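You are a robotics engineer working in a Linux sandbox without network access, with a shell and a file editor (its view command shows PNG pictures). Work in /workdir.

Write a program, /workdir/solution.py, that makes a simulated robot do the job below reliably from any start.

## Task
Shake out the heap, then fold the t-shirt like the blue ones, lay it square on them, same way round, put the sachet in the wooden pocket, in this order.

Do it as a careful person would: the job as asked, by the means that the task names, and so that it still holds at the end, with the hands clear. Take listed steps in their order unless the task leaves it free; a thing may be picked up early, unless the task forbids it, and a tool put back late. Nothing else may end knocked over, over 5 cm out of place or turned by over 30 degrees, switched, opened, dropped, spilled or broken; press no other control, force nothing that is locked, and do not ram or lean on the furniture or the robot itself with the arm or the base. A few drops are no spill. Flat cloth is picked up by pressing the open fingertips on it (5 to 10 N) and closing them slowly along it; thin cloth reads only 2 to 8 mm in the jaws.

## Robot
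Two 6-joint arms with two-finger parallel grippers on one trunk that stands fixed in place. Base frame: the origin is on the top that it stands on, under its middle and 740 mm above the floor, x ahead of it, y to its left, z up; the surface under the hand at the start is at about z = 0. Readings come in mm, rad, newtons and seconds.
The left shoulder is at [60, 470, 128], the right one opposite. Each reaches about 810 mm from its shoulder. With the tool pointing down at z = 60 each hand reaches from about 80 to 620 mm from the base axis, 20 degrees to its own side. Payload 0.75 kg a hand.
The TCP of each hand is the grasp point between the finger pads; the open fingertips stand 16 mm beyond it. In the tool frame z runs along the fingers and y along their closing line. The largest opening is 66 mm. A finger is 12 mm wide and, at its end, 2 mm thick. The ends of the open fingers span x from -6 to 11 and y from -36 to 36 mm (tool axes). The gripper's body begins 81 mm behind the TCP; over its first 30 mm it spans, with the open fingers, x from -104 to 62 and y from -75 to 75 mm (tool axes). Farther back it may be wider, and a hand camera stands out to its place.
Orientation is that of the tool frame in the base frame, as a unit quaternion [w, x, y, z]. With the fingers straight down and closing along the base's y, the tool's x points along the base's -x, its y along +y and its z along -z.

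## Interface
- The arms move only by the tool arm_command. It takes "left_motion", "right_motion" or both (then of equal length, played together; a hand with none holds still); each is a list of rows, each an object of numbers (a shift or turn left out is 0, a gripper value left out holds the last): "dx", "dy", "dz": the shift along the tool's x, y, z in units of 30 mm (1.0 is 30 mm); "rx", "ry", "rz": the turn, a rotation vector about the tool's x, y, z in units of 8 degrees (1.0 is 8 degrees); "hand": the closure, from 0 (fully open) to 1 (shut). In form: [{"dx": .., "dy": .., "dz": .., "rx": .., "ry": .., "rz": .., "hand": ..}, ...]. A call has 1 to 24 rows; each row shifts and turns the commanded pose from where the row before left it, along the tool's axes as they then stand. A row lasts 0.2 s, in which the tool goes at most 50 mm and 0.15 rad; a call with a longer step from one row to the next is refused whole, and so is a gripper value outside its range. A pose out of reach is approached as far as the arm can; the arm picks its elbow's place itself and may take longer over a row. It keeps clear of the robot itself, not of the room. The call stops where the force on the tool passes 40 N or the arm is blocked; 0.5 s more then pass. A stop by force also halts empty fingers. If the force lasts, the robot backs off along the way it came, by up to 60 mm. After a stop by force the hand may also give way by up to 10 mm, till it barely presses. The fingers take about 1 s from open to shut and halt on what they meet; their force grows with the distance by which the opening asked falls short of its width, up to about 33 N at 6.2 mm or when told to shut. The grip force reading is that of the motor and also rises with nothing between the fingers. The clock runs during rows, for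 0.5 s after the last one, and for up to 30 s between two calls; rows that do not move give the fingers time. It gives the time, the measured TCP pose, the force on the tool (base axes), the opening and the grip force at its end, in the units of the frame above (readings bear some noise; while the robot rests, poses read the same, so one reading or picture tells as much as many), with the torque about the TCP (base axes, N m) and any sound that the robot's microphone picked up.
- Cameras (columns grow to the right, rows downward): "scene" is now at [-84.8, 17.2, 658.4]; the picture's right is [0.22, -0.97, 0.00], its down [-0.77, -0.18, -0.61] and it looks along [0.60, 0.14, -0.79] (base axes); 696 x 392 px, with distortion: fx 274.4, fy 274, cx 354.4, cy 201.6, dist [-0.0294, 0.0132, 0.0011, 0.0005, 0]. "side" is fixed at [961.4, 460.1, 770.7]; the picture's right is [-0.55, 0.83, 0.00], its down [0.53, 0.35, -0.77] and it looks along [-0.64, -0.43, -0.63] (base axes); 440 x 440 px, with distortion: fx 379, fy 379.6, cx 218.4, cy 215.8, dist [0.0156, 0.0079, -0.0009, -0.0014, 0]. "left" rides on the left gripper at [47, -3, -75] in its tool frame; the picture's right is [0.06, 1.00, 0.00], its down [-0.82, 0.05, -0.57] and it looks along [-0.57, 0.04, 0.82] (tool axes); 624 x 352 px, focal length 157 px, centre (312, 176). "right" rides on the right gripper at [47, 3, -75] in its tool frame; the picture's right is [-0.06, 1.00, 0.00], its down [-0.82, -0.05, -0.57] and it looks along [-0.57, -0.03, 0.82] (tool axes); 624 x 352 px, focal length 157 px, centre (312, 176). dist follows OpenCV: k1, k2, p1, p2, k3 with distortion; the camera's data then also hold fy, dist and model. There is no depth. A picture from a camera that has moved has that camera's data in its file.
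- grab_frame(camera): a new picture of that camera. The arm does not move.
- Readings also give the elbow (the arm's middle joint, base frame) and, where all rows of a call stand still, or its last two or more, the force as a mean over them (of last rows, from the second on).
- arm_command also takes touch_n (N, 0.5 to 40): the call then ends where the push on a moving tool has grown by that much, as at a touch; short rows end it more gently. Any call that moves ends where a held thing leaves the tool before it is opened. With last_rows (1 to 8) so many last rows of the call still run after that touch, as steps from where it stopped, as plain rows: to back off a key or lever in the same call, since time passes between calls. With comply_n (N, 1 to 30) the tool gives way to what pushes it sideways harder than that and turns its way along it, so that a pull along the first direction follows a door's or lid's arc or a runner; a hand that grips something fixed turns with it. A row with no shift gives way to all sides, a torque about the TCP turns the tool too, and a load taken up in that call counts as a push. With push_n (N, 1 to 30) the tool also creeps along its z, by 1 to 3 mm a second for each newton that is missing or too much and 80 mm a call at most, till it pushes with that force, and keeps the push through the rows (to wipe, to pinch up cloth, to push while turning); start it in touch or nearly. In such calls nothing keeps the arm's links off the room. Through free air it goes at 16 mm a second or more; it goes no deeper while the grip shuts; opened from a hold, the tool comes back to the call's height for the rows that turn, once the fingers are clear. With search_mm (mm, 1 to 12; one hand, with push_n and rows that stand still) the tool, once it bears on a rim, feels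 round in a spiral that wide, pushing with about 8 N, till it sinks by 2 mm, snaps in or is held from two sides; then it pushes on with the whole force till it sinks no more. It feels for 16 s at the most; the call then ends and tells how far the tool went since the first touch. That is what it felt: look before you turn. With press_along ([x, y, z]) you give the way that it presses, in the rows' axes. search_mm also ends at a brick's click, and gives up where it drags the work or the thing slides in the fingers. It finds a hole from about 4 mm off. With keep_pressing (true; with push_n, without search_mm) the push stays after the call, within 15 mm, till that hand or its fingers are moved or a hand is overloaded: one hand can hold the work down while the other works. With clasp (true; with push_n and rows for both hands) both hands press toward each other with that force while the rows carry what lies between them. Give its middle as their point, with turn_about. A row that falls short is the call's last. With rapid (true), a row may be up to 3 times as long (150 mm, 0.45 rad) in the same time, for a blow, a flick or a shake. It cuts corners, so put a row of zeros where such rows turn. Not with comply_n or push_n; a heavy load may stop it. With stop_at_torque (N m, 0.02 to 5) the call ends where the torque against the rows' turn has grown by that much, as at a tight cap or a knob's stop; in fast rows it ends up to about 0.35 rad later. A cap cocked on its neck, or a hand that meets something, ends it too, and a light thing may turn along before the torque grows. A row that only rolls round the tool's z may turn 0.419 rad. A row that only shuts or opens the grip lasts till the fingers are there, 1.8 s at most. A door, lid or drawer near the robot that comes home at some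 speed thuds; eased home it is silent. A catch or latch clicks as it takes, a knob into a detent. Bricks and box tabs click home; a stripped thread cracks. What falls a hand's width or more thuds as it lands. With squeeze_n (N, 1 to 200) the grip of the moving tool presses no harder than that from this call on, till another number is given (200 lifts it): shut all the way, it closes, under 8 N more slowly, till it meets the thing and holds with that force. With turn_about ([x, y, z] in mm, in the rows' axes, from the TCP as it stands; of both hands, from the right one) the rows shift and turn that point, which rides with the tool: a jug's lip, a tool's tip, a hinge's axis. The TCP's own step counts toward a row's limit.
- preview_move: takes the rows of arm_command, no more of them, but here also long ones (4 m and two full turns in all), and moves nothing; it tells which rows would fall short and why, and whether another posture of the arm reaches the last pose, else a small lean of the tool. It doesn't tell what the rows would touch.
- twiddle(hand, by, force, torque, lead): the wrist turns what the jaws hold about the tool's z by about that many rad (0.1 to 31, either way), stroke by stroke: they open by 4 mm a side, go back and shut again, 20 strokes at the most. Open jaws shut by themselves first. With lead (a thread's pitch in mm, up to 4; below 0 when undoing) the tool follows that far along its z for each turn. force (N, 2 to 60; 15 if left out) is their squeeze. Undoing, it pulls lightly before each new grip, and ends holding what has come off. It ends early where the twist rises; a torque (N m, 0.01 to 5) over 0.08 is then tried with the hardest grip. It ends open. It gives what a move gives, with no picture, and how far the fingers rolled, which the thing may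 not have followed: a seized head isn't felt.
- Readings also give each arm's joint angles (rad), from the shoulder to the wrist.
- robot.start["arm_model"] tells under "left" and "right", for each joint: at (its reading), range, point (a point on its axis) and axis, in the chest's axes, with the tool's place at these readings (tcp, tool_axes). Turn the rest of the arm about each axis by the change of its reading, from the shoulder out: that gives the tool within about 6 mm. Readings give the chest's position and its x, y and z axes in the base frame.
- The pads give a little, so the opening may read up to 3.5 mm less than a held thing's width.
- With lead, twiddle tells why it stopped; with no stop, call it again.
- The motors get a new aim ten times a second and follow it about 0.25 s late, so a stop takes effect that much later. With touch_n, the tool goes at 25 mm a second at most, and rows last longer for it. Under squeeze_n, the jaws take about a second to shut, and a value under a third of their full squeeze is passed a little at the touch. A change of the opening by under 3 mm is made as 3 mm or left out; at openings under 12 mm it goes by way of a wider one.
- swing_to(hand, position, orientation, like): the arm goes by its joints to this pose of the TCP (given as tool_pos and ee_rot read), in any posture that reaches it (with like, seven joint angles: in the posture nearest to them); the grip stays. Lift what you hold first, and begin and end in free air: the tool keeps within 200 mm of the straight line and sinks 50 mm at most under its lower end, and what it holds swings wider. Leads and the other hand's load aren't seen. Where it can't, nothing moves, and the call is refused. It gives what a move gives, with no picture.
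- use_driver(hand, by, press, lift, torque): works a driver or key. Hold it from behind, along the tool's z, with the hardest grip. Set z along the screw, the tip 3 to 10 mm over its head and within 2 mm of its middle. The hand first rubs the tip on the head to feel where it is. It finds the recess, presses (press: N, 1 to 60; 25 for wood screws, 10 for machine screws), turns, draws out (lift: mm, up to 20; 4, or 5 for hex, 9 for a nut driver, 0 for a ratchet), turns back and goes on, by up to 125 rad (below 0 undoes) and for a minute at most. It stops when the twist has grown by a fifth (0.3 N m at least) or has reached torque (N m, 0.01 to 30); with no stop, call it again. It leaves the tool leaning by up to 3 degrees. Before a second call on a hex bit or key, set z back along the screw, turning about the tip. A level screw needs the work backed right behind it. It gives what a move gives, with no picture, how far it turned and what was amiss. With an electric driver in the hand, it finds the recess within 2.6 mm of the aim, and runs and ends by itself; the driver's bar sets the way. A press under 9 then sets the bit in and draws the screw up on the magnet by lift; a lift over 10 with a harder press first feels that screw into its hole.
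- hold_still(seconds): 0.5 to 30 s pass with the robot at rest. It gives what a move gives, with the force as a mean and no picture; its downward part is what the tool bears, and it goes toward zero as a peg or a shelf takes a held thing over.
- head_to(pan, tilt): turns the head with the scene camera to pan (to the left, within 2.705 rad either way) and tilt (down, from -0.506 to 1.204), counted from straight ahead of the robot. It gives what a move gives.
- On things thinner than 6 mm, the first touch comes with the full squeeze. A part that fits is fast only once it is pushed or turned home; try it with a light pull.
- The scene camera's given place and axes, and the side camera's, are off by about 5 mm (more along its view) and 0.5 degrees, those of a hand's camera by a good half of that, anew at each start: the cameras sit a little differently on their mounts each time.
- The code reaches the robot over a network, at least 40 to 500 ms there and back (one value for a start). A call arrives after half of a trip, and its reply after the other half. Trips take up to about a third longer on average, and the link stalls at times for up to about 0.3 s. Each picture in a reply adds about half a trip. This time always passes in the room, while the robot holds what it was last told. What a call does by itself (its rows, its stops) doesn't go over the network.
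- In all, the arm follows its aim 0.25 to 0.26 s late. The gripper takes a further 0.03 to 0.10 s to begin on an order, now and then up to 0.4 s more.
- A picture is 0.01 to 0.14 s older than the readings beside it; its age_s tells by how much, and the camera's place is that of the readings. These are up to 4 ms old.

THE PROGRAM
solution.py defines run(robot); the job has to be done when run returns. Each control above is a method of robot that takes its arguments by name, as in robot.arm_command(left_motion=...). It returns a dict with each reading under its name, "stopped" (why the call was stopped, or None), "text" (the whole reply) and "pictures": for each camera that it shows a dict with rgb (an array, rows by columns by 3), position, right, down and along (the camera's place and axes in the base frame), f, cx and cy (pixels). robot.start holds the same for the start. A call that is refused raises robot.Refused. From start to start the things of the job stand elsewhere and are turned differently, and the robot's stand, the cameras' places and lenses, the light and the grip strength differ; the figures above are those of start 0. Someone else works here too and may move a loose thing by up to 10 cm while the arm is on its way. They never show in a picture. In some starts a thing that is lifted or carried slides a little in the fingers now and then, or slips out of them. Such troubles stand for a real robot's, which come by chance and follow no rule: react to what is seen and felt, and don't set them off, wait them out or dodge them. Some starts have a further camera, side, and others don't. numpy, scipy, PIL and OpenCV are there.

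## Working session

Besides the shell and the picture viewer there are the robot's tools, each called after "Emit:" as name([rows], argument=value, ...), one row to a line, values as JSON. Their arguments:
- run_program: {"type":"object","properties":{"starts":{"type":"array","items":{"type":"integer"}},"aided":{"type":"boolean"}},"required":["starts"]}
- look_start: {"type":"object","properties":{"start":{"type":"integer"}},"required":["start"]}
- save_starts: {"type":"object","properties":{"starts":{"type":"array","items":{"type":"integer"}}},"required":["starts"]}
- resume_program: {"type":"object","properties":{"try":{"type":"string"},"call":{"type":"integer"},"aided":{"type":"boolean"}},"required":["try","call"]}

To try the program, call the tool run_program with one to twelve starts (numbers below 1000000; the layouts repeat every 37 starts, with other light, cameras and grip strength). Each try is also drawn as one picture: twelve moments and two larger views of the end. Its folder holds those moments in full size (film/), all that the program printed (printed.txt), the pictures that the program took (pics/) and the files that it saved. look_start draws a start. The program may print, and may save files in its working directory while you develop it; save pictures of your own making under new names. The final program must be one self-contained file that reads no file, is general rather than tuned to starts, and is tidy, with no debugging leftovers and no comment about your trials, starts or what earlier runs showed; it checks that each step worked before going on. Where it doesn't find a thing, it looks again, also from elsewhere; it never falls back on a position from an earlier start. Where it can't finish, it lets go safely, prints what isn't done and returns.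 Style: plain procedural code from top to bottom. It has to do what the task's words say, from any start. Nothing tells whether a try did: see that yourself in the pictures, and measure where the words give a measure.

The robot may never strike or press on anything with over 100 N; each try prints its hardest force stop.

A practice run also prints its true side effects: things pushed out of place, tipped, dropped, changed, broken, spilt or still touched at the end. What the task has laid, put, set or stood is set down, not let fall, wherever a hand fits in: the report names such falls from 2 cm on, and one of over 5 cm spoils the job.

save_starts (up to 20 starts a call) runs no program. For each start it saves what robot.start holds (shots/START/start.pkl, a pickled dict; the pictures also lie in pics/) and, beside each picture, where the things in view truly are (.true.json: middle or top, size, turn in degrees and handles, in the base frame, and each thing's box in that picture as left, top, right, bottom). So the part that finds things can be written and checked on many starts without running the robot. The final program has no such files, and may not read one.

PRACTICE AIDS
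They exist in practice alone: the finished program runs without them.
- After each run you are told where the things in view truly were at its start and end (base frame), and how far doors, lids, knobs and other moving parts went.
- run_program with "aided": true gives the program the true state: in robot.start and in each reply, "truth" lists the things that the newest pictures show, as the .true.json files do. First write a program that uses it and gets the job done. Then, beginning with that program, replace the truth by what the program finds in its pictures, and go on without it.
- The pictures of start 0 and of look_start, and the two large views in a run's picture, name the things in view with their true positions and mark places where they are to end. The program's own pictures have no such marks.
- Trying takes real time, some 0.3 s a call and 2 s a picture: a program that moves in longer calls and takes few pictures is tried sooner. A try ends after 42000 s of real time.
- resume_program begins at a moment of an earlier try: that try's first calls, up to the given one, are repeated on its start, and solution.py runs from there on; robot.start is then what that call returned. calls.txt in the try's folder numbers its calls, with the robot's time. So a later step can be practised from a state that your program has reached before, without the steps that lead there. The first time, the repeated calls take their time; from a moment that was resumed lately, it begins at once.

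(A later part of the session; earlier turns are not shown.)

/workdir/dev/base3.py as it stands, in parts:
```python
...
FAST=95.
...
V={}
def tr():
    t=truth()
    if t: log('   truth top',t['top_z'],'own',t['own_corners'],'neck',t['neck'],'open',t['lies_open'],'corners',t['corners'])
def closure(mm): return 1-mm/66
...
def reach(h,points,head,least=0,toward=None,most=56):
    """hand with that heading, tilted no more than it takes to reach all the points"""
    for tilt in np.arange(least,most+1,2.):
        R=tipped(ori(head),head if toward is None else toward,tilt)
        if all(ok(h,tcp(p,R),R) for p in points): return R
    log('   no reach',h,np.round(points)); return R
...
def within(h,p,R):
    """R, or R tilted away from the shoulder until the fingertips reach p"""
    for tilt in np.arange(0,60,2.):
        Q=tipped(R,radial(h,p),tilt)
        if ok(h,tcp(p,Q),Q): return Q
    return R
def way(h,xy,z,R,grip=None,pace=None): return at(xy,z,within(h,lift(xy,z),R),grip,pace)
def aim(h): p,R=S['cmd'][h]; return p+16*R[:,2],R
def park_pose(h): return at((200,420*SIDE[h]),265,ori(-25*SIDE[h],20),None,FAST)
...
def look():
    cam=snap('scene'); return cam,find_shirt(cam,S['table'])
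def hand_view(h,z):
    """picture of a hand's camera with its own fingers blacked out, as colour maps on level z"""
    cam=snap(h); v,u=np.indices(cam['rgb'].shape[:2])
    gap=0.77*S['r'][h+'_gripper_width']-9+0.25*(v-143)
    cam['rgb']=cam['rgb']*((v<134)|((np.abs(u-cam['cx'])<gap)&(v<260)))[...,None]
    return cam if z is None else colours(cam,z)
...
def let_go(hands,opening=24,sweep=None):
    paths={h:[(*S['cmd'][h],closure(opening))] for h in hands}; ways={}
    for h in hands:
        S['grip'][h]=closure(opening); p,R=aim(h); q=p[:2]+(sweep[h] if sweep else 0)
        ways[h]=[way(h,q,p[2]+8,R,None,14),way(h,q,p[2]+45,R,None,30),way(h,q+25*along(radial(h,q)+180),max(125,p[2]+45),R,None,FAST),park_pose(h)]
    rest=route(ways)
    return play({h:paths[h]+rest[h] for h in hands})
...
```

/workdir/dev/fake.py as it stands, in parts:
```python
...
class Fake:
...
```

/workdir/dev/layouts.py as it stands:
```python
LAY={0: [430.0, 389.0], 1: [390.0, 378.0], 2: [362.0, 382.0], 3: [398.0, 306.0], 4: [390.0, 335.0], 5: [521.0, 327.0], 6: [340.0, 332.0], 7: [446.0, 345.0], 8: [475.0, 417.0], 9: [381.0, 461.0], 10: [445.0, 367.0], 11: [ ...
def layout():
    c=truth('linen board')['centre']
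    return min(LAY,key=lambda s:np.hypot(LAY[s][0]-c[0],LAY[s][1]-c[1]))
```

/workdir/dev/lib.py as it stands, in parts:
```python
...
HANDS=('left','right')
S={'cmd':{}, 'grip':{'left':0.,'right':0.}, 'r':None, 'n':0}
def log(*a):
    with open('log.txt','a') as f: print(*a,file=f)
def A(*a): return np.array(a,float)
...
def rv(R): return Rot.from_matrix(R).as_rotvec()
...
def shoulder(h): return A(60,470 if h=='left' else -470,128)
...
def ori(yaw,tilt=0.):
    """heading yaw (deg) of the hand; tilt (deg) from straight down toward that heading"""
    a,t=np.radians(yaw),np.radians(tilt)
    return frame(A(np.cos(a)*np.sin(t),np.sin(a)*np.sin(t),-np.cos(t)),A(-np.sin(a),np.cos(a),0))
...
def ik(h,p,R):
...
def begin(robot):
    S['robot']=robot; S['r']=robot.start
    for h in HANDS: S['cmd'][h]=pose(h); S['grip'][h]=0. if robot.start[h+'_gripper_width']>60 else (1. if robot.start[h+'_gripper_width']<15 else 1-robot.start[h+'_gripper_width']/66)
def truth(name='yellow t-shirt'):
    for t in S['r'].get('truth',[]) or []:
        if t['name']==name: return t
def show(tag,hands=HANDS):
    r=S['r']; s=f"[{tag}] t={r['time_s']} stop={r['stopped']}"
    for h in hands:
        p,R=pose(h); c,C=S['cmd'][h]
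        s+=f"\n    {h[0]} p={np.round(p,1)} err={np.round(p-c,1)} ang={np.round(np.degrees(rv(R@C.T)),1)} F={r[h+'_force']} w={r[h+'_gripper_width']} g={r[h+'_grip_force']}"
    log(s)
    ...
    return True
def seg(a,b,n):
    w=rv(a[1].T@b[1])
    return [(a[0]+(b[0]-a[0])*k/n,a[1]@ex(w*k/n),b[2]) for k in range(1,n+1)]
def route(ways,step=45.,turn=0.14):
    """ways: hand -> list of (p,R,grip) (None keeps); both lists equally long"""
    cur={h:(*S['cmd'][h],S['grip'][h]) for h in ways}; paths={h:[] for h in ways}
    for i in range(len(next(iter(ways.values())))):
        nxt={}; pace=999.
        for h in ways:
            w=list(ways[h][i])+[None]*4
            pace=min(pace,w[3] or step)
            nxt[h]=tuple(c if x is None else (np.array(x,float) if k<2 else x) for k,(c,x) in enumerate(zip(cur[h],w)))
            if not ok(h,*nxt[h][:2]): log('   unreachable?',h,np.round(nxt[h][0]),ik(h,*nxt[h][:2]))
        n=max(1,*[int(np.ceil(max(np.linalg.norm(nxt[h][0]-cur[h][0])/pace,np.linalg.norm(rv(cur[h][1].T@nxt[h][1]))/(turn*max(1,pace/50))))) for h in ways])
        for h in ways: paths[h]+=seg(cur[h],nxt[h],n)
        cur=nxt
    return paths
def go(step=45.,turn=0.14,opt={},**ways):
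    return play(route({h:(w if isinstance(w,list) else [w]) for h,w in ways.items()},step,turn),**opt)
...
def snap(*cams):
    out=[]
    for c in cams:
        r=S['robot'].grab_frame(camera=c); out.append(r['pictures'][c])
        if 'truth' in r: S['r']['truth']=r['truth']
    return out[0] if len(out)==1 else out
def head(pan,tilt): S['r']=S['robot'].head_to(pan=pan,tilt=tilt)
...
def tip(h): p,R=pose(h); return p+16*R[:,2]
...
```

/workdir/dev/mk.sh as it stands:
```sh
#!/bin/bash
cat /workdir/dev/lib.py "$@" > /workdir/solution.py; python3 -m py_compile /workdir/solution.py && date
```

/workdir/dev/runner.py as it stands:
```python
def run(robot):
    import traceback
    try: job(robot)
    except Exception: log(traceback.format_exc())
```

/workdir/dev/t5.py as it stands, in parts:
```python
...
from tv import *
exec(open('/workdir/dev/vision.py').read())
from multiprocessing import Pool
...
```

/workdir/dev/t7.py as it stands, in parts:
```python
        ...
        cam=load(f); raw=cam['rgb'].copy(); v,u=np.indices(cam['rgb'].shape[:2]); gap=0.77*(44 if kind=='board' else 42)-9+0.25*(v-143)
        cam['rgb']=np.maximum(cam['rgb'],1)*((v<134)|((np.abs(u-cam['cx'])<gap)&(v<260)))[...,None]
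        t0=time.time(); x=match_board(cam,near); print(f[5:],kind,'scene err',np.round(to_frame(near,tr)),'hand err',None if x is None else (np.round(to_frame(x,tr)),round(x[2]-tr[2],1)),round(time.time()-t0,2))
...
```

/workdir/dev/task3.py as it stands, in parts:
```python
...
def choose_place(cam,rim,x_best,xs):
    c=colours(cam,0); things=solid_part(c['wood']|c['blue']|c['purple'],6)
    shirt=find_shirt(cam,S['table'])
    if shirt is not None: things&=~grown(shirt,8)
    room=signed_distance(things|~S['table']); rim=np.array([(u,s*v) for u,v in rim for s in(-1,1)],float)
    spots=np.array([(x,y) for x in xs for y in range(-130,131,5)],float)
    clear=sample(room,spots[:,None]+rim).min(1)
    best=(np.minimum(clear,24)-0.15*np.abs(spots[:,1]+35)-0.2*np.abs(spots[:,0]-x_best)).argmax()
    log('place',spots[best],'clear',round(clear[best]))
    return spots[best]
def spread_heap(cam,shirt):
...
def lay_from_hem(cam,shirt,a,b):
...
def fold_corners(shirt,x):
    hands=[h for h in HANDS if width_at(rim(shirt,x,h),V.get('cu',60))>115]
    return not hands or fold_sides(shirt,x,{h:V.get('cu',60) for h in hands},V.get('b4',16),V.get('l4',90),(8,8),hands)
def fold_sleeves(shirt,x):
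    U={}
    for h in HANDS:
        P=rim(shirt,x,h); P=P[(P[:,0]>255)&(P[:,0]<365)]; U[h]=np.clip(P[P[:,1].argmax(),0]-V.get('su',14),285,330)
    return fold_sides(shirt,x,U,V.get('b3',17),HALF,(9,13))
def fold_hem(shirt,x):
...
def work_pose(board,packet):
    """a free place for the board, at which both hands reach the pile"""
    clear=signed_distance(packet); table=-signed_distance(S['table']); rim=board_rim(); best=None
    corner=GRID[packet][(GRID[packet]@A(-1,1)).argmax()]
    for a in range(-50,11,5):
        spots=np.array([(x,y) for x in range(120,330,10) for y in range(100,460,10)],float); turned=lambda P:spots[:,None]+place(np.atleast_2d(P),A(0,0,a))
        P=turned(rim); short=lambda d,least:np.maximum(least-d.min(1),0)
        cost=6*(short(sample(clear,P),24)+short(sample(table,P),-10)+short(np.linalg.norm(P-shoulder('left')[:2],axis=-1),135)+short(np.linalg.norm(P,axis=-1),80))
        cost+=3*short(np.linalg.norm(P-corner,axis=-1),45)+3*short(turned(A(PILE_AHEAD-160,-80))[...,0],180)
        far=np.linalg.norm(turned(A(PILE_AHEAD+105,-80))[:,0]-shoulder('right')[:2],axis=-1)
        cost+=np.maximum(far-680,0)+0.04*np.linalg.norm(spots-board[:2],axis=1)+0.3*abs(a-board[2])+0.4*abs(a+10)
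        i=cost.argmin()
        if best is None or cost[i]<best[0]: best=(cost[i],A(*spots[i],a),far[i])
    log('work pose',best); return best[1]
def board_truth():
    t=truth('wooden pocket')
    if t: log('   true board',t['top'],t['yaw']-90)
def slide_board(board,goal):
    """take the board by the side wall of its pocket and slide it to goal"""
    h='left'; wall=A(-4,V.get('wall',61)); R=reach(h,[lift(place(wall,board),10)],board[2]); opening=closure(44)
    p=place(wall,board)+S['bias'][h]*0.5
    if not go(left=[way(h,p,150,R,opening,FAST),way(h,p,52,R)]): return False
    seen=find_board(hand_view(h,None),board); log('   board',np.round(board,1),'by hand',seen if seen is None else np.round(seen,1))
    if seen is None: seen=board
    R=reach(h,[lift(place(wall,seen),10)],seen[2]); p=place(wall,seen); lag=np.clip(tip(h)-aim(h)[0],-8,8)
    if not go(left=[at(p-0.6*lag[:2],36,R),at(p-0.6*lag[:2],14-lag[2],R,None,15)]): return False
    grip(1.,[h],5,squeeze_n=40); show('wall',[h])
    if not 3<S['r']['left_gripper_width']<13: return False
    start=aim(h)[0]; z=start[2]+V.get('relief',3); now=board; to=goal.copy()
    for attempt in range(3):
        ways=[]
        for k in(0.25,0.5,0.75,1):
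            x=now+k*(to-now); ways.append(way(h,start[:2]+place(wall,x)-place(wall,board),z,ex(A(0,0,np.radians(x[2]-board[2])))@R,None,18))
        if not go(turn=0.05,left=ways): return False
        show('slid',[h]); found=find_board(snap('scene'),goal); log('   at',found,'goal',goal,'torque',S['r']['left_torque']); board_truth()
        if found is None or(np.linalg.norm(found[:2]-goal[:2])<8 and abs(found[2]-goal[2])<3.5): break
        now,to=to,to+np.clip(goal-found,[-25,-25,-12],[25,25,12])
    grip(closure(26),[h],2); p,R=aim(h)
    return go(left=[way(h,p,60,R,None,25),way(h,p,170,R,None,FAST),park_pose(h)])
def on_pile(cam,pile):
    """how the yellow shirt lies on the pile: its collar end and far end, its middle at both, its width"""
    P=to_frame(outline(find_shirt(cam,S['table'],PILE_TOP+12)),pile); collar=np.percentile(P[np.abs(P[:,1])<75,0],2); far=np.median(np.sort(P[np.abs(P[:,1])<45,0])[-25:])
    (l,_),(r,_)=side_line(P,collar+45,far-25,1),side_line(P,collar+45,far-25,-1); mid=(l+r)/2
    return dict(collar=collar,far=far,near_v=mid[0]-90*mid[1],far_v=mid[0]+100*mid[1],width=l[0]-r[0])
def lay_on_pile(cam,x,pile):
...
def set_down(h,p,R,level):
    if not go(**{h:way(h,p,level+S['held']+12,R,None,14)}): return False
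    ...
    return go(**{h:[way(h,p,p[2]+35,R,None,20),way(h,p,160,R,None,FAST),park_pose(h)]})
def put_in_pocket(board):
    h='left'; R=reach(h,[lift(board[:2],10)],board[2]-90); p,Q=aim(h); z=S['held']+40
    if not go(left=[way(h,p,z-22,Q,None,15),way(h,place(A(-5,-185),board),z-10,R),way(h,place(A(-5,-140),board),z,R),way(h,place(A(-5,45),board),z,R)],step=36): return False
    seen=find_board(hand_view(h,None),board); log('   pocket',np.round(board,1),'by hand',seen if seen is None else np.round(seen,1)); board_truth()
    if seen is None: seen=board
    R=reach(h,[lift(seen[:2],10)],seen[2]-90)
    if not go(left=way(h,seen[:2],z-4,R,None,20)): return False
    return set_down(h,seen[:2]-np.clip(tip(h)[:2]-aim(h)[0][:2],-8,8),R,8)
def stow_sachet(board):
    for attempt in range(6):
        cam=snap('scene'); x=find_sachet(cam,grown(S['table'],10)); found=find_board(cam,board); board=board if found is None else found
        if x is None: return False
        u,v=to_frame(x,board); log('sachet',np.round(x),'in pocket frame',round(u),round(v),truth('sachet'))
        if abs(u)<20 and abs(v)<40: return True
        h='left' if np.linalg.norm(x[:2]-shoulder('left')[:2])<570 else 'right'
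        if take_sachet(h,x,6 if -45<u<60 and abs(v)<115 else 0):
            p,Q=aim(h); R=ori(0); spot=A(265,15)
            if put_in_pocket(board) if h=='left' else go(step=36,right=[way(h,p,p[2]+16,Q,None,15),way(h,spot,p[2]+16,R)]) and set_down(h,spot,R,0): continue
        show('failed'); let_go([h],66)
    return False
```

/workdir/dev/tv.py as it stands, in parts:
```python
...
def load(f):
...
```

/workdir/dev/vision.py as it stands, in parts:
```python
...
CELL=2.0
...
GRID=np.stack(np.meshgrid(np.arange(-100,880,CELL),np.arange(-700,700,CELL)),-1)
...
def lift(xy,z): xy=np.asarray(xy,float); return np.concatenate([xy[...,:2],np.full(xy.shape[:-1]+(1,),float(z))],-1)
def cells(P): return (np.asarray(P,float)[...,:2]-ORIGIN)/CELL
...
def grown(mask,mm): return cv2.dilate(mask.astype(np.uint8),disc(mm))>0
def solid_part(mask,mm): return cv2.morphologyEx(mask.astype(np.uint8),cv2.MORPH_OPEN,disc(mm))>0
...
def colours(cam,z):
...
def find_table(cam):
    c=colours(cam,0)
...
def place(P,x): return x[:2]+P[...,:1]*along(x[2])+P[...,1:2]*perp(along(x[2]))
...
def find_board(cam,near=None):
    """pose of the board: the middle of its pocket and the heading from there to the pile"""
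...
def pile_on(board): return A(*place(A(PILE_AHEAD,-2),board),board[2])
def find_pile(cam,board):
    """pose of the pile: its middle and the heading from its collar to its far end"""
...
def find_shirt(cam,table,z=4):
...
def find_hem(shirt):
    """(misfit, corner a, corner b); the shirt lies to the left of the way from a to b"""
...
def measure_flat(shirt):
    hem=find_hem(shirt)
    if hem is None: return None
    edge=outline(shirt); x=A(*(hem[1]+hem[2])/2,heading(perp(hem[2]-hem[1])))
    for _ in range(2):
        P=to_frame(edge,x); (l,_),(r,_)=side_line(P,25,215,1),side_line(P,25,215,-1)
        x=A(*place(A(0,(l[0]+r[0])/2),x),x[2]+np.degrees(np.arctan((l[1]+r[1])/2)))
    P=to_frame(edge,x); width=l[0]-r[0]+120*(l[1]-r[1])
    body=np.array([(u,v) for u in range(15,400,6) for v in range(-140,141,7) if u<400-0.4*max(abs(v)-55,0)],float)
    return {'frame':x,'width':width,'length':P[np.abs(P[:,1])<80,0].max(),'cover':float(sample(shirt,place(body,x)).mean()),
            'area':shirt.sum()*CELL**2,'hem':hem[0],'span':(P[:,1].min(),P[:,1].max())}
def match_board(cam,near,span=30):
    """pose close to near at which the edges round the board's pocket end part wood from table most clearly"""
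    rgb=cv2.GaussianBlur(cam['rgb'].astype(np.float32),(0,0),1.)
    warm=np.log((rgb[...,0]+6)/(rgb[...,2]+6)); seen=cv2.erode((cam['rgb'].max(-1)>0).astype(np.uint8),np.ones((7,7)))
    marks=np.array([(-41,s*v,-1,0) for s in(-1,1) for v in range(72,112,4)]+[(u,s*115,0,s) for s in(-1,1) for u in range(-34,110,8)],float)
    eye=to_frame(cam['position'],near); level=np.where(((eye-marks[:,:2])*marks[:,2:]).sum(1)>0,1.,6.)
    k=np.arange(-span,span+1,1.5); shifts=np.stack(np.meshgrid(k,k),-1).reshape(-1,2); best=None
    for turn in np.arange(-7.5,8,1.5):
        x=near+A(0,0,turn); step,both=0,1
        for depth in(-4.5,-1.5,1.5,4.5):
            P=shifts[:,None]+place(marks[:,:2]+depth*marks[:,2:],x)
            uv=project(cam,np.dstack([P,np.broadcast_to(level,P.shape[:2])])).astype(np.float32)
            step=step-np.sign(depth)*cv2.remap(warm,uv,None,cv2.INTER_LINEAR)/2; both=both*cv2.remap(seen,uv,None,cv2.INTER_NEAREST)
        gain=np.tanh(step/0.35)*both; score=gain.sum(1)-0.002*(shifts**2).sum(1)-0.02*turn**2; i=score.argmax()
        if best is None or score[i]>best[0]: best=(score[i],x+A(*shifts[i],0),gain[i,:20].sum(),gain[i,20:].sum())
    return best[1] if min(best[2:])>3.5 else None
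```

```bash
cd /workdir && python3 - <<'EOF'
s=open('dev/vision.py').read()
s=s.replace("+[(u,s*115,0,s) for s in(-1,1) for u in range(-34,110,8)],float)","+[(u,115,0,1) for u in range(-36,64,5)],float)")
s=s.replace("""            'area':shirt.sum()""","""            'area':shirt.sum()""")
s+='''def print_area(cam,shirt): return float((solid_part(colours(cam,6)['red'],2)&~grown(~shirt,8)).sum()*CELL**2)
'''
open('dev/vision.py','w').write(s)
s=open('dev/lib.py').read()
s=s.replace('''def seg(a,b,n):
    w=rv(a[1].T@b[1])
''','''def turn_between(h,a,b):
    """rotation vector from pose a to pose b, the long way round where the short one passes the wrist's stop"""
    w=rv(a[1].T@b[1]); qa,qb=ik(h,*a[:2]),ik(h,*b[:2])
    if qa is not None and qb is not None and abs(w[2])>1 and abs(qb[5]-qa[5]-w[2])>4: w=w*(1-2*np.pi/np.linalg.norm(w))
    return w
def seg(h,a,b,n):
    w=turn_between(h,a,b)
''').replace("np.linalg.norm(rv(cur[h][1].T@nxt[h][1]))","np.linalg.norm(turn_between(h,cur[h],nxt[h]))").replace("seg(cur[h],nxt[h],n)","seg(h,cur[h],nxt[h],n)")
open('dev/lib.py','w').write(s)
s=open('dev/base3.py').read()
s=s.replace("cam['rgb']=cam['rgb']*((v<134)","cam['rgb']=np.maximum(cam['rgb'],1)*((v<134)")
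s=s.replace("""    if t: log('   truth top',t['top_z'],'own',t['own_corners'],'neck',t['neck'],'open',t['lies_open'],'corners',t['corners'])""","""    if t: log('   truth',{k:v for k,v in t.items() if k not in('name','box')})""")
open('dev/base3.py','w').write(s)
s=open('dev/task3.py').read()
s=s.replace("opening=closure(44)","opening=closure(50)").replace("seen=find_board(hand_view(h,None),board); log('   board'","seen=match_board(hand_view(h,None),board); log('   board'")
s=s.replace("V.get('relief',3)","V.get('relief',6)")
old=s[s.index("def put_in_pocket"):s.index("def stow_sachet")]
new='''def put_in_pocket(board):
    h='left'; R=reach(h,[lift(board[:2],10)],board[2]-90); p,Q=aim(h); z=S['held']+41
    if not go(left=[way(h,p,z-20,Q,None,15),way(h,place(A(-5,-230),board),z-8,R),way(h,place(A(-5,-165),board),z,R)],step=36): return False
    lag=np.clip(tip(h)[2]-z,-12,0); log('   lag',lag)
    if not go(left=[way(h,place(A(-5,-140),board),z-lag,R,None,15),way(h,place(A(-5,40),board),z-lag,R)],step=36): return False
    seen=match_board(hand_view(h,None),board); log('   pocket',np.round(board,1),'by hand',seen if seen is None else np.round(seen,1)); board_truth()
    if seen is None: seen=board
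    R=reach(h,[lift(seen[:2],10)],seen[2]-90)
    if not go(left=way(h,seen[:2],z-4,R,None,20)): return False
    return set_down(h,seen[:2]-np.clip(tip(h)[:2]-aim(h)[0][:2],-8,8),R,8)
'''
s=s.replace(old,new)
s=s.replace("if abs(u)<20 and abs(v)<40: return True","if abs(u)<34 and abs(v)<70: return True")
open('dev/task3.py','w').write(s)
EOF
cat > dev/job3.py <<'EOF'
VAR={17:dict(pics=1),4:dict(g6='side',cu=22),6:dict(cu=100,n2=0),20:dict(g6='side',first='sleeve'),27:dict(cu=22,b6=20,k=0.88),21:dict(g6='side',cu=100,b3=22,b4=20),5:dict(first='sleeve',b6=34,n2=2),32:dict(g6='side',b6=28,s2='hem')}
def job(robot):
    begin(robot); S['bias']={h:np.zeros(2) for h in HANDS}
    L=layout(); V.update(VAR.get(L,{})); log('layout',L,V)
    go(**{h:park_pose(h) for h in HANDS}); head(0,1.0)
    cam=snap('scene'); S['table']=find_table(cam); home=find_board(cam); board_truth()
    shirt=find_shirt(cam,S['table']); x=None
    for attempt in range(4):
        m=measure_flat(shirt); hem=find_hem(shirt); red=print_area(cam,shirt); log('state',m and {k:np.round(v,2).tolist() for k,v in m.items()},'red',red); tr()
        if m and m['hem']<5 and m['cover']>0.96 and m['length']>398 and 292<m['width']<335 and abs(m['frame'][2])<45: x=m['frame']; break
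        if attempt==3: return
        done=lay_from_hem(cam,shirt,hem[1],hem[2]) if hem and hem[0]<6.5 and m['area']>70000 else spread_heap(cam,shirt)
        if not done: show('failed'); let_go(HANDS)
        cam,shirt=look(); snap('side')
    for step in((fold_sleeves,fold_corners) if V.get('first')=='sleeve' else(fold_corners,fold_sleeves)):
        log('==',step.__name__,S['r']['time_s'])
        if not step(shirt,x): show('failed'); let_go(HANDS)
        cam,shirt=look(); tr(); snap('side')
    log('== hem',S['r']['time_s'])
    y=fold_hem(shirt,x)
    if y is None: show('failed'); let_go(HANDS); look(); return
    cam,shirt=look(); tr(); snap('side')
    board=find_board(cam,home); board=home if board is None else board; goal=work_pose(board,shirt)
    log('== slide',S['r']['time_s'])
    if not slide_board(board,goal): show('failed'); let_go(['left'],50); return
    cam=snap('scene'); board=find_board(cam,goal); pile=find_pile(cam,board); log('== lay',S['r']['time_s'],pile,truth('folded blue t-shirt'))
    if not lay_on_pile(cam,y,pile): show('failed'); let_go(HANDS)
    cam=snap('scene'); tr(); snap('side'); log('   on pile',{k:round(v,1) for k,v in on_pile(cam,pile).items()})
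    go(left=way('left',place(A(-60,0),pile),200,ori(pile[2]),None,FAST)); snap('left')
    if V.get('all',0):
        board=find_board(cam,board); slide_board(board,home); log('stowed',stow_sachet(home)); snap('side'); tr()
EOF
dev/mk.sh dev/layouts.py dev/vision.py dev/base3.py dev/task3.py dev/job3.py dev/runner.py
cat > dev/dry4.py <<'EOF'
import sys,glob; sys.path.insert(0,'/workdir/dev')
from fake import *
from tv import load
import cv2
for n in map(int,sys.argv[1:]):
    spec=importlib.util.spec_from_file_location('sol','/workdir/solution.py'); m=importlib.util.module_from_spec(spec); spec.loader.exec_module(m)
    f=Fake(n); f.st['text']=''; m.show=lambda *t:None; m.log=print; m.begin(f); m.S['bias']={h:np.zeros(2) for h in m.HANDS}; m.V.update(m.VAR.get(n,{})); m.tr=lambda:None; print('=====',n,m.V)
    m.match_view=lambda *a:np.zeros(2); m.edge_along=lambda *a:None; m.board_truth=lambda:None
    cam=load(sorted(glob.glob(f'/workdir/runs/010_start{n}/pics/*_scene.png'))[1]); m.S['table']=m.find_table(cam); home=m.find_board(cam)
    m.go(**{h:m.park_pose(h) for h in m.HANDS}); T=[]
    m.spread_heap(cam,m.find_shirt(cam,m.S['table'])); T.append(f.t)
    def mask(half,x): poly=half+[(a,-b) for a,b in half[::-1]]; return cv2.fillPoly(np.zeros(m.GRID.shape[:2],np.uint8),[m.cells(m.place(np.array(poly,float),x)).round().astype(np.int32)],1)>0
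    flat=[(0,158),(248,158),(245,195),(330,230),(385,135),(425,55),(412,0)]
    sh=mask(flat,m.A(470,-35,180)); h=m.find_hem(sh)
    m.lay_from_hem(cam,sh,h[1],h[2]); T.append(f.t)
    x=m.A(130,-35,0); sh=mask(flat,x)
    m.fold_corners(sh,x); T.append(f.t)
    m.fold_sleeves(sh,x); T.append(f.t)
    pk=mask([(196,94),(400,94),(425,55)],x); m.find_shirt=lambda *a:pk
    m.fold_hem(mask([(0,94),(400,94),(425,55)],x),x); T.append(f.t)
    goal=m.work_pose(home,pk); m.find_board=lambda cam,near:near; m.match_board=lambda cam,near:near
    m.slide_board(home,goal); T.append(f.t); pile=m.pile_on(goal)
    m.on_pile=lambda *a:dict(collar=-114,far=114,near_v=0,far_v=0,width=190)
    m.lay_on_pile(cam,x,pile)
    print('start',n,'times',np.round(T+[f.t]),'calls',f.n)
EOF
python3 dev/dry4.py 17 4 6 20 27 21 5 32 2>&1 | cut -c1-200
```

```text
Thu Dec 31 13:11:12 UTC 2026
===== 17 {'pics': 1}
place [165. -35.] clear 76
   half 185 pull 0.5
   half 203 pull 0.5
place [125. -40.] clear 28
   side, edge [None, None]
   side, edge [None, None]
   half 142.2034914636113
side left 60 159
side right 60 157
   side, edge [None, None]
   side, edge [None, None]
   fold left L 48 beyond the line [] move 16
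   fold right L 46 beyond the line [] move 16
side left 315 226
side right 315 225
   side, edge [None, None]
   side, edge [None, None]
   fold left L 110 beyond the line [] move 16
   fold right L 109 beyond the line [] move 16
strip [(20, 94, 94), (80, 94, 94), (140, 94, 94), (200, 94, 94), (260, 94, 94), (320, 94, 94), (380, 94, 94)] ext [  0. -94.] [426.  94.]
   side, edge [None, None]
   side, edge [None, None]
   hem fold at 196 line 202 move 12
work pose (np.float64(22.719147640642888), array([220., 370., -40.]), np.float64(679.9360680378676))
   board [261.3 369.7  -9.8] by hand [261.3 369.7  -9.8]
   at [220. 370. -40.] goal [220. 370. -40.] torque [0.01, -0.03, 0.0]
packet left length 230 half 95
packet right length 230 half 93
   side, edge [None, None]
   side, edge [None, None]
   unreachable? right [178. 287. 308.] None
   on pile {'collar': -114, 'far': 114, 'near_v': 0, 'far_v': 0, 'width': 190}
start 17 times [ 23.  44.  66.  92. 109. 121. 146.] calls 63
===== 4 {'g6': 'side', 'cu': 22}
place [165. -35.] clear 50
   half 185 pull 0.5
   half 203 pull 0.5
place [125. -45.] clear 26
   side, edge [None, None]
   side, edge [None, None]
   half 142.2047900545998
side left 22 159
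side right 22 157
   side, edge [None, None]
   side, edge [None, None]
   fold left L 48 beyond the line [] move 16
   fold right L 46 beyond the line [] move 16
side left 315 226
side right 315 225
   side, edge [None, None]
   side, edge [None, None]
   fold left L 110 beyond the line [] move 16
   fold right L 109 beyond the line [] move 16
strip [(20, 94, 94), (80, 94, 94), (140, 94, 94), (200, 94, 94), (260, 94, 94), (320, 94, 94), (380, 94, 94)] ext [  0. -94.] [426.  94.]
   side, edge [None, None]
   side, edge [None, None]
   hem fold at 196 line 202 move 12
work pose (np.float64(24.310770729621126), array([220., 370., -40.]), np.float64(679.9360680378676))
   board [252.6 344.1  -4.5] by hand [252.6 344.1  -4.5]
   at [220. 370. -40.] goal [220. 370. -40.] torque [-0.03, 0.0, 0.03]
packet left length 230 half 95
packet right length 230 half 93
   side, edge [None, None]
   side, edge [None, None]
   unreachable? right [183. 292. 303.] None
   unreachable? right [187. 288. 262.] None
   on pile {'collar': -114, 'far': 114, 'near_v': 0, 'far_v': 0, 'width': 190}
start 4 times [ 23.  44.  65.  90. 106. 118. 142.] calls 63
===== 6 {'cu': 100, 'n2': 0}
place [165. -40.] clear 24
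   half 185 pull 1.3
   half 203 pull 1.3
place [ 95. -35.] clear 21
   side, edge [None, None]
   side, edge [None, None]
   half 142.20479005459967
side left 100 159
side right 100 157
   side, edge [None, None]
   side, edge [None, None]
   fold left L 48 beyond the line [] move 16
   fold right L 46 beyond the line [] move 16
side left 315 226
side right 315 225
   side, edge [None, None]
   side, edge [None, None]
   fold left L 110 beyond the line [] move 16
   fold right L 109 beyond the line [] move 16
strip [(20, 94, 94), (80, 94, 94), (140, 94, 94), (200, 94, 94), (260, 94, 94), (320, 94, 94), (380, 94, 94)] ext [  0. -94.] [426.  94.]
   side, edge [None, None]
   side, edge [None, None]
   hem fold at 196 line 202 move 12
work pose (np.float64(26.958828663486976), array([220., 370., -40.]), np.float64(679.9360680378676))
   board [214.5 327.6   4.2] by hand [214.5 327.6   4.2]
   at [220. 370. -40.] goal [220. 370. -40.] torque [-0.01, -0.01, 0.01]
packet left length 230 half 95
packet right length 230 half 93
   side, edge [None, None]
   side, edge [None, None]
   unreachable? right [178. 287. 308.] None
   on pile {'collar': -114, 'far': 114, 'near_v': 0, 'far_v': 0, 'width': 190}
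start 6 times [ 23.  42.  64.  88. 104. 117. 141.] calls 62
===== 20 {'g6': 'side', 'first': 'sleeve'}
place [165. -35.] clear 107
   half 185 pull 0.3
   half 203 pull 0.3
place [125. -35.] clear 50
   side, edge [None, None]
   side, edge [None, None]
   half 142.20349376683495
side left 60 159
side right 60 157
   side, edge [None, None]
   side, edge [None, None]
   fold left L 48 beyond the line [] move 16
   fold right L 46 beyond the line [] move 16
side left 315 226
side right 315 225
   side, edge [None, None]
   side, edge [None, None]
   fold left L 110 beyond the line [] move 16
   fold right L 109 beyond the line [] move 16
strip [(20, 94, 94), (80, 94, 94), (140, 94, 94), (200, 94, 94), (260, 94, 94), (320, 94, 94), (380, 94, 94)] ext [  0. -94.] [426.  94.]
   side, edge [None, None]
   side, edge [None, None]
   hem fold at 196 line 202 move 12
work pose (np.float64(34.31447314433598), array([220., 370., -40.]), np.float64(679.9360680378676))
   board [337.7 384.   18.6] by hand [337.7 384.   18.6]
   at [220. 370. -40.] goal [220. 370. -40.] torque [0.0, 0.0, -0.01]
packet left length 230 half 95
packet right length 230 half 93
   side, edge [None, None]
   side, edge [None, None]
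   unreachable? right [183. 292. 303.] None
   unreachable? right [187. 288. 262.] None
   on pile {'collar': -114, 'far': 114, 'near_v': 0, 'far_v': 0, 'width': 190}
start 20 times [ 24.  45.  66.  90. 107. 121. 144.] calls 63
===== 27 {'cu': 22, 'b6': 20, 'k': 0.88}
place [165. -35.] clear 115
   half 185 pull 0.4
   half 203 pull 0.4
place [125. -35.] clear 112
   side, edge [None, None]
   side, edge [None, None]
   half 142.20626820614814
side left 22 159
side right 22 157
   side, edge [None, None]
   side, edge [None, None]
   fold left L 48 beyond the line [] move 16
   fold right L 46 beyond the line [] move 16
side left 315 226
side right 315 225
   side, edge [None, None]
   side, edge [None, None]
   fold left L 110 beyond the line [] move 16
   fold right L 109 beyond the line [] move 16
strip [(20, 94, 94), (80, 94, 94), (140, 94, 94), (200, 94, 94), (260, 94, 94), (320, 94, 94), (380, 94, 94)] ext [  0. -94.] [426.  94.]
   side, edge [None, None]
   side, edge [None, None]
   hem fold at 196 line 202 move 12
work pose (np.float64(35.04503589555956), array([220., 370., -40.]), np.float64(679.9360680378676))
   board [375.3 418.6  15.1] by hand [375.3 418.6  15.1]
   at [220. 370. -40.] goal [220. 370. -40.] torque [-0.02, -0.01, 0.0]
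packet left length 230 half 95
packet right length 230 half 93
   side, edge [None, None]
   side, edge [None, None]
   unreachable? right [178. 287. 308.] None
   on pile {'collar': -114, 'far': 114, 'near_v': 0, 'far_v': 0, 'width': 190}
start 27 times [ 24.  45.  66.  90. 107. 120. 144.] calls 63
===== 21 {'g6': 'side', 'cu': 100, 'b3': 22, 'b4': 20}
place [165. -35.] clear 75
   half 185 pull 0.1
   half 203 pull 0.1
place [125. -60.] clear 24
   side, edge [None, None]
   side, edge [None, None]
   half 142.20379442197148
side left 100 159
side right 100 157
   side, edge [None, None]
   side, edge [None, None]
   fold left L 44 beyond the line [] move 16
   fold right L 42 beyond the line [] move 16
side left 315 226
side right 315 225
   side, edge [None, None]
   side, edge [None, None]
   fold left L 105 beyond the line [] move 16
   fold right L 104 beyond the line [] move 16
strip [(20, 94, 94), (80, 94, 94), (140, 94, 94), (200, 94, 94), (260, 94, 94), (320, 94, 94), (380, 94, 94)] ext [  0. -94.] [426.  94.]
   side, edge [None, None]
   side, edge [None, None]
   hem fold at 196 line 202 move 12
work pose (np.float64(19.329479708079322), array([220., 370., -40.]), np.float64(679.9360680378676))
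   board [213.1 395.8 -19.1] by hand [213.1 395.8 -19.1]
   at [220. 370. -40.] goal [220. 370. -40.] torque [0.01, 0.01, 0.02]
packet left length 230 half 95
packet right length 230 half 93
   side, edge [None, None]
   side, edge [None, None]
   unreachable? right [183. 292. 303.] None
   unreachable? right [187. 288. 262.] None
   on pile {'collar': -114, 'far': 114, 'near_v': 0, 'far_v': 0, 'width': 190}
start 21 times [ 23.  44.  65.  89. 106. 116. 140.] calls 63
===== 5 {'first': 'sleeve', 'b6': 34, 'n2': 2}
place [165. -35.] clear 63
   half 185 pull -1.0
   half 203 pull -1.0
place [125. -50.] clear 24
   side, edge [None, None]
   side, edge [None, None]
   half 142.20375288471035
side left 60 159
side right 60 157
   side, edge [None, None]
   side, edge [None, None]
   fold left L 48 beyond the line [] move 16
   fold right L 46 beyond the line [] move 16
side left 315 226
side right 315 225
   side, edge [None, None]
   side, edge [None, None]
   fold left L 110 beyond the line [] move 16
   fold right L 109 beyond the line [] move 16
strip [(20, 94, 94), (80, 94, 94), (140, 94, 94), (200, 94, 94), (260, 94, 94), (320, 94, 94), (380, 94, 94)] ext [  0. -94.] [426.  94.]
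   side, edge [None, None]
   side, edge [None, None]
   hem fold at 196 line 202 move 12
work pose (np.float64(34.75066837513265), array([220., 370., -40.]), np.float64(679.9360680378676))
   board [394.8 311.8  11.3] by hand [394.8 311.8  11.3]
   at [220. 370. -40.] goal [220. 370. -40.] torque [-0.02, 0.0, 0.03]
packet left length 230 half 95
packet right length 230 half 93
   side, edge [None, None]
   side, edge [None, None]
   unreachable? right [178. 287. 308.] None
   on pile {'collar': -114, 'far': 114, 'near_v': 0, 'far_v': 0, 'width': 190}
start 5 times [ 24.  45.  67.  91. 108. 121. 145.] calls 63
===== 32 {'g6': 'side', 'b6': 28, 's2': 'hem'}
place [165. -35.] clear 96
   half 185 pull -0.5
   half 203 pull -0.5
place [125. -35.] clear 66
   side, edge [None, None]
   side, edge [None, None]
   half 144.90748334865432
side left 60 159
side right 60 157
   side, edge [None, None]
   side, edge [None, None]
   fold left L 48 beyond the line [] move 16
   fold right L 46 beyond the line [] move 16
side left 315 226
side right 315 225
   side, edge [None, None]
   side, edge [None, None]
   fold left L 110 beyond the line [] move 16
   fold right L 109 beyond the line [] move 16
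strip [(20, 94, 94), (80, 94, 94), (140, 94, 94), (200, 94, 94), (260, 94, 94), (320, 94, 94), (380, 94, 94)] ext [  0. -94.] [426.  94.]
   side, edge [None, None]
   side, edge [None, None]
   hem fold at 196 line 202 move 12
work pose (np.float64(26.47345346648757), array([220., 370., -40.]), np.float64(679.9360680378676))
   board [286.2 379.   -0.7] by hand [286.2 379.   -0.7]
   at [220. 370. -40.] goal [220. 370. -40.] torque [-0.02, 0.04, -0.02]
packet left length 230 half 95
packet right length 230 half 93
   side, edge [None, None]
   side, edge [None, None]
   unreachable? right [187. 298. 303.] None
   unreachable? right [192. 294. 262.] None
   unreachable? right [230. 262. 254.] None
   on pile {'collar': -114, 'far': 114, 'near_v': 0, 'far_v': 0, 'width': 190}
start 32 times [ 23.  44.  65.  90. 106. 119. 141.] calls 63
```

```bash
cd /workdir && python3 - <<'EOF'
s=open('dev/task3.py').read()
s=s.replace("""        far=np.linalg.norm(turned(A(PILE_AHEAD+105,-80))[:,0]-shoulder('right')[:2],axis=-1)
        cost+=np.maximum(far-680,0)+""","""        far=np.linalg.norm(turned(A([PILE_AHEAD+105,-80],[PILE_AHEAD-150,-80]))-shoulder('right')[:2],axis=-1)
        cost+=np.maximum(far-[680,670],0).sum(1)+""")
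s=s.replace("0.15*np.abs(spots[:,1]+35)","0.15*np.abs(spots[:,1]+V.get('yc',55))")
open('dev/task3.py','w').write(s)
s=open('dev/base3.py').read()
s=s.replace("for tilt in np.arange(0,60,2.):","for tilt in np.arange(0,80,2.):")
open('dev/base3.py','w').write(s)
s=open('dev/dry4.py').read()
s=s.replace("-35,180","-55,180").replace("130,-35,0","130,-55,0")
open('dev/dry4.py','w').write(s)
EOF
dev/mk.sh dev/layouts.py dev/vision.py dev/base3.py dev/task3.py dev/job3.py dev/runner.py; python3 dev/dry4.py 17 4 6 20 27 21 5 32 2>&1 | grep -E "=====|reach|work pose|place|times" | cut -c1-200
```

```text
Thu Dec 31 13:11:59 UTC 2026
===== 17 {'pics': 1}
place [165. -55.] clear 93
place [125. -55.] clear 43
work pose (np.float64(16.62113819686782), array([180., 230., -10.]), array([689.04787557, 630.64581167]))
start 17 times [ 23.  45.  67.  92. 109. 121. 144.] calls 63
===== 4 {'g6': 'side', 'cu': 22}
place [165. -55.] clear 67
place [125. -55.] clear 28
work pose (np.float64(17.14485879623713), array([180., 230., -10.]), array([689.04787557, 630.64581167]))
start 4 times [ 23.  44.  65.  90. 106. 117. 138.] calls 63
===== 6 {'cu': 100, 'n2': 0}
place [165. -55.] clear 36
place [ 95. -55.] clear 21
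work pose (np.float64(18.48007936012393), array([180., 230., -10.]), array([689.04787557, 630.64581167]))
start 6 times [ 23.  43.  64.  88. 105. 116. 138.] calls 62
===== 20 {'g6': 'side', 'first': 'sleeve'}
place [165. -55.] clear 87
place [125. -55.] clear 32
work pose (np.float64(27.480596398667224), array([180., 230., -10.]), array([689.04787557, 630.64581167]))
start 20 times [ 24.  45.  66.  91. 107. 119. 140.] calls 63
===== 27 {'cu': 22, 'b6': 20, 'k': 0.88}
place [165. -55.] clear 101
place [125. -55.] clear 104
work pose (np.float64(28.486618133996572), array([180., 230., -10.]), array([689.04787557, 630.64581167]))
start 27 times [ 24.  45.  66.  91. 107. 120. 142.] calls 63
===== 21 {'g6': 'side', 'cu': 100, 'b3': 22, 'b4': 20}
place [165. -55.] clear 93
place [125. -60.] clear 24
work pose (np.float64(19.594323731726398), array([180., 230., -10.]), array([689.04787557, 630.64581167]))
start 21 times [ 23.  44.  65.  90. 106. 118. 139.] calls 63
===== 5 {'first': 'sleeve', 'b6': 34, 'n2': 2}
place [165. -55.] clear 83
place [125. -55.] clear 29
work pose (np.float64(25.664682516182022), array([180., 230., -10.]), array([689.04787557, 630.64581167]))
start 5 times [ 24.  46.  67.  91. 108. 119. 142.] calls 63
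===== 32 {'g6': 'side', 'b6': 28, 's2': 'hem'}
place [165. -55.] clear 114
place [125. -55.] clear 83
work pose (np.float64(20.20940312720853), array([180., 230., -10.]), array([689.04787557, 630.64581167]))
start 32 times [ 23.  44.  65.  90. 106. 118. 140.] calls 63
```

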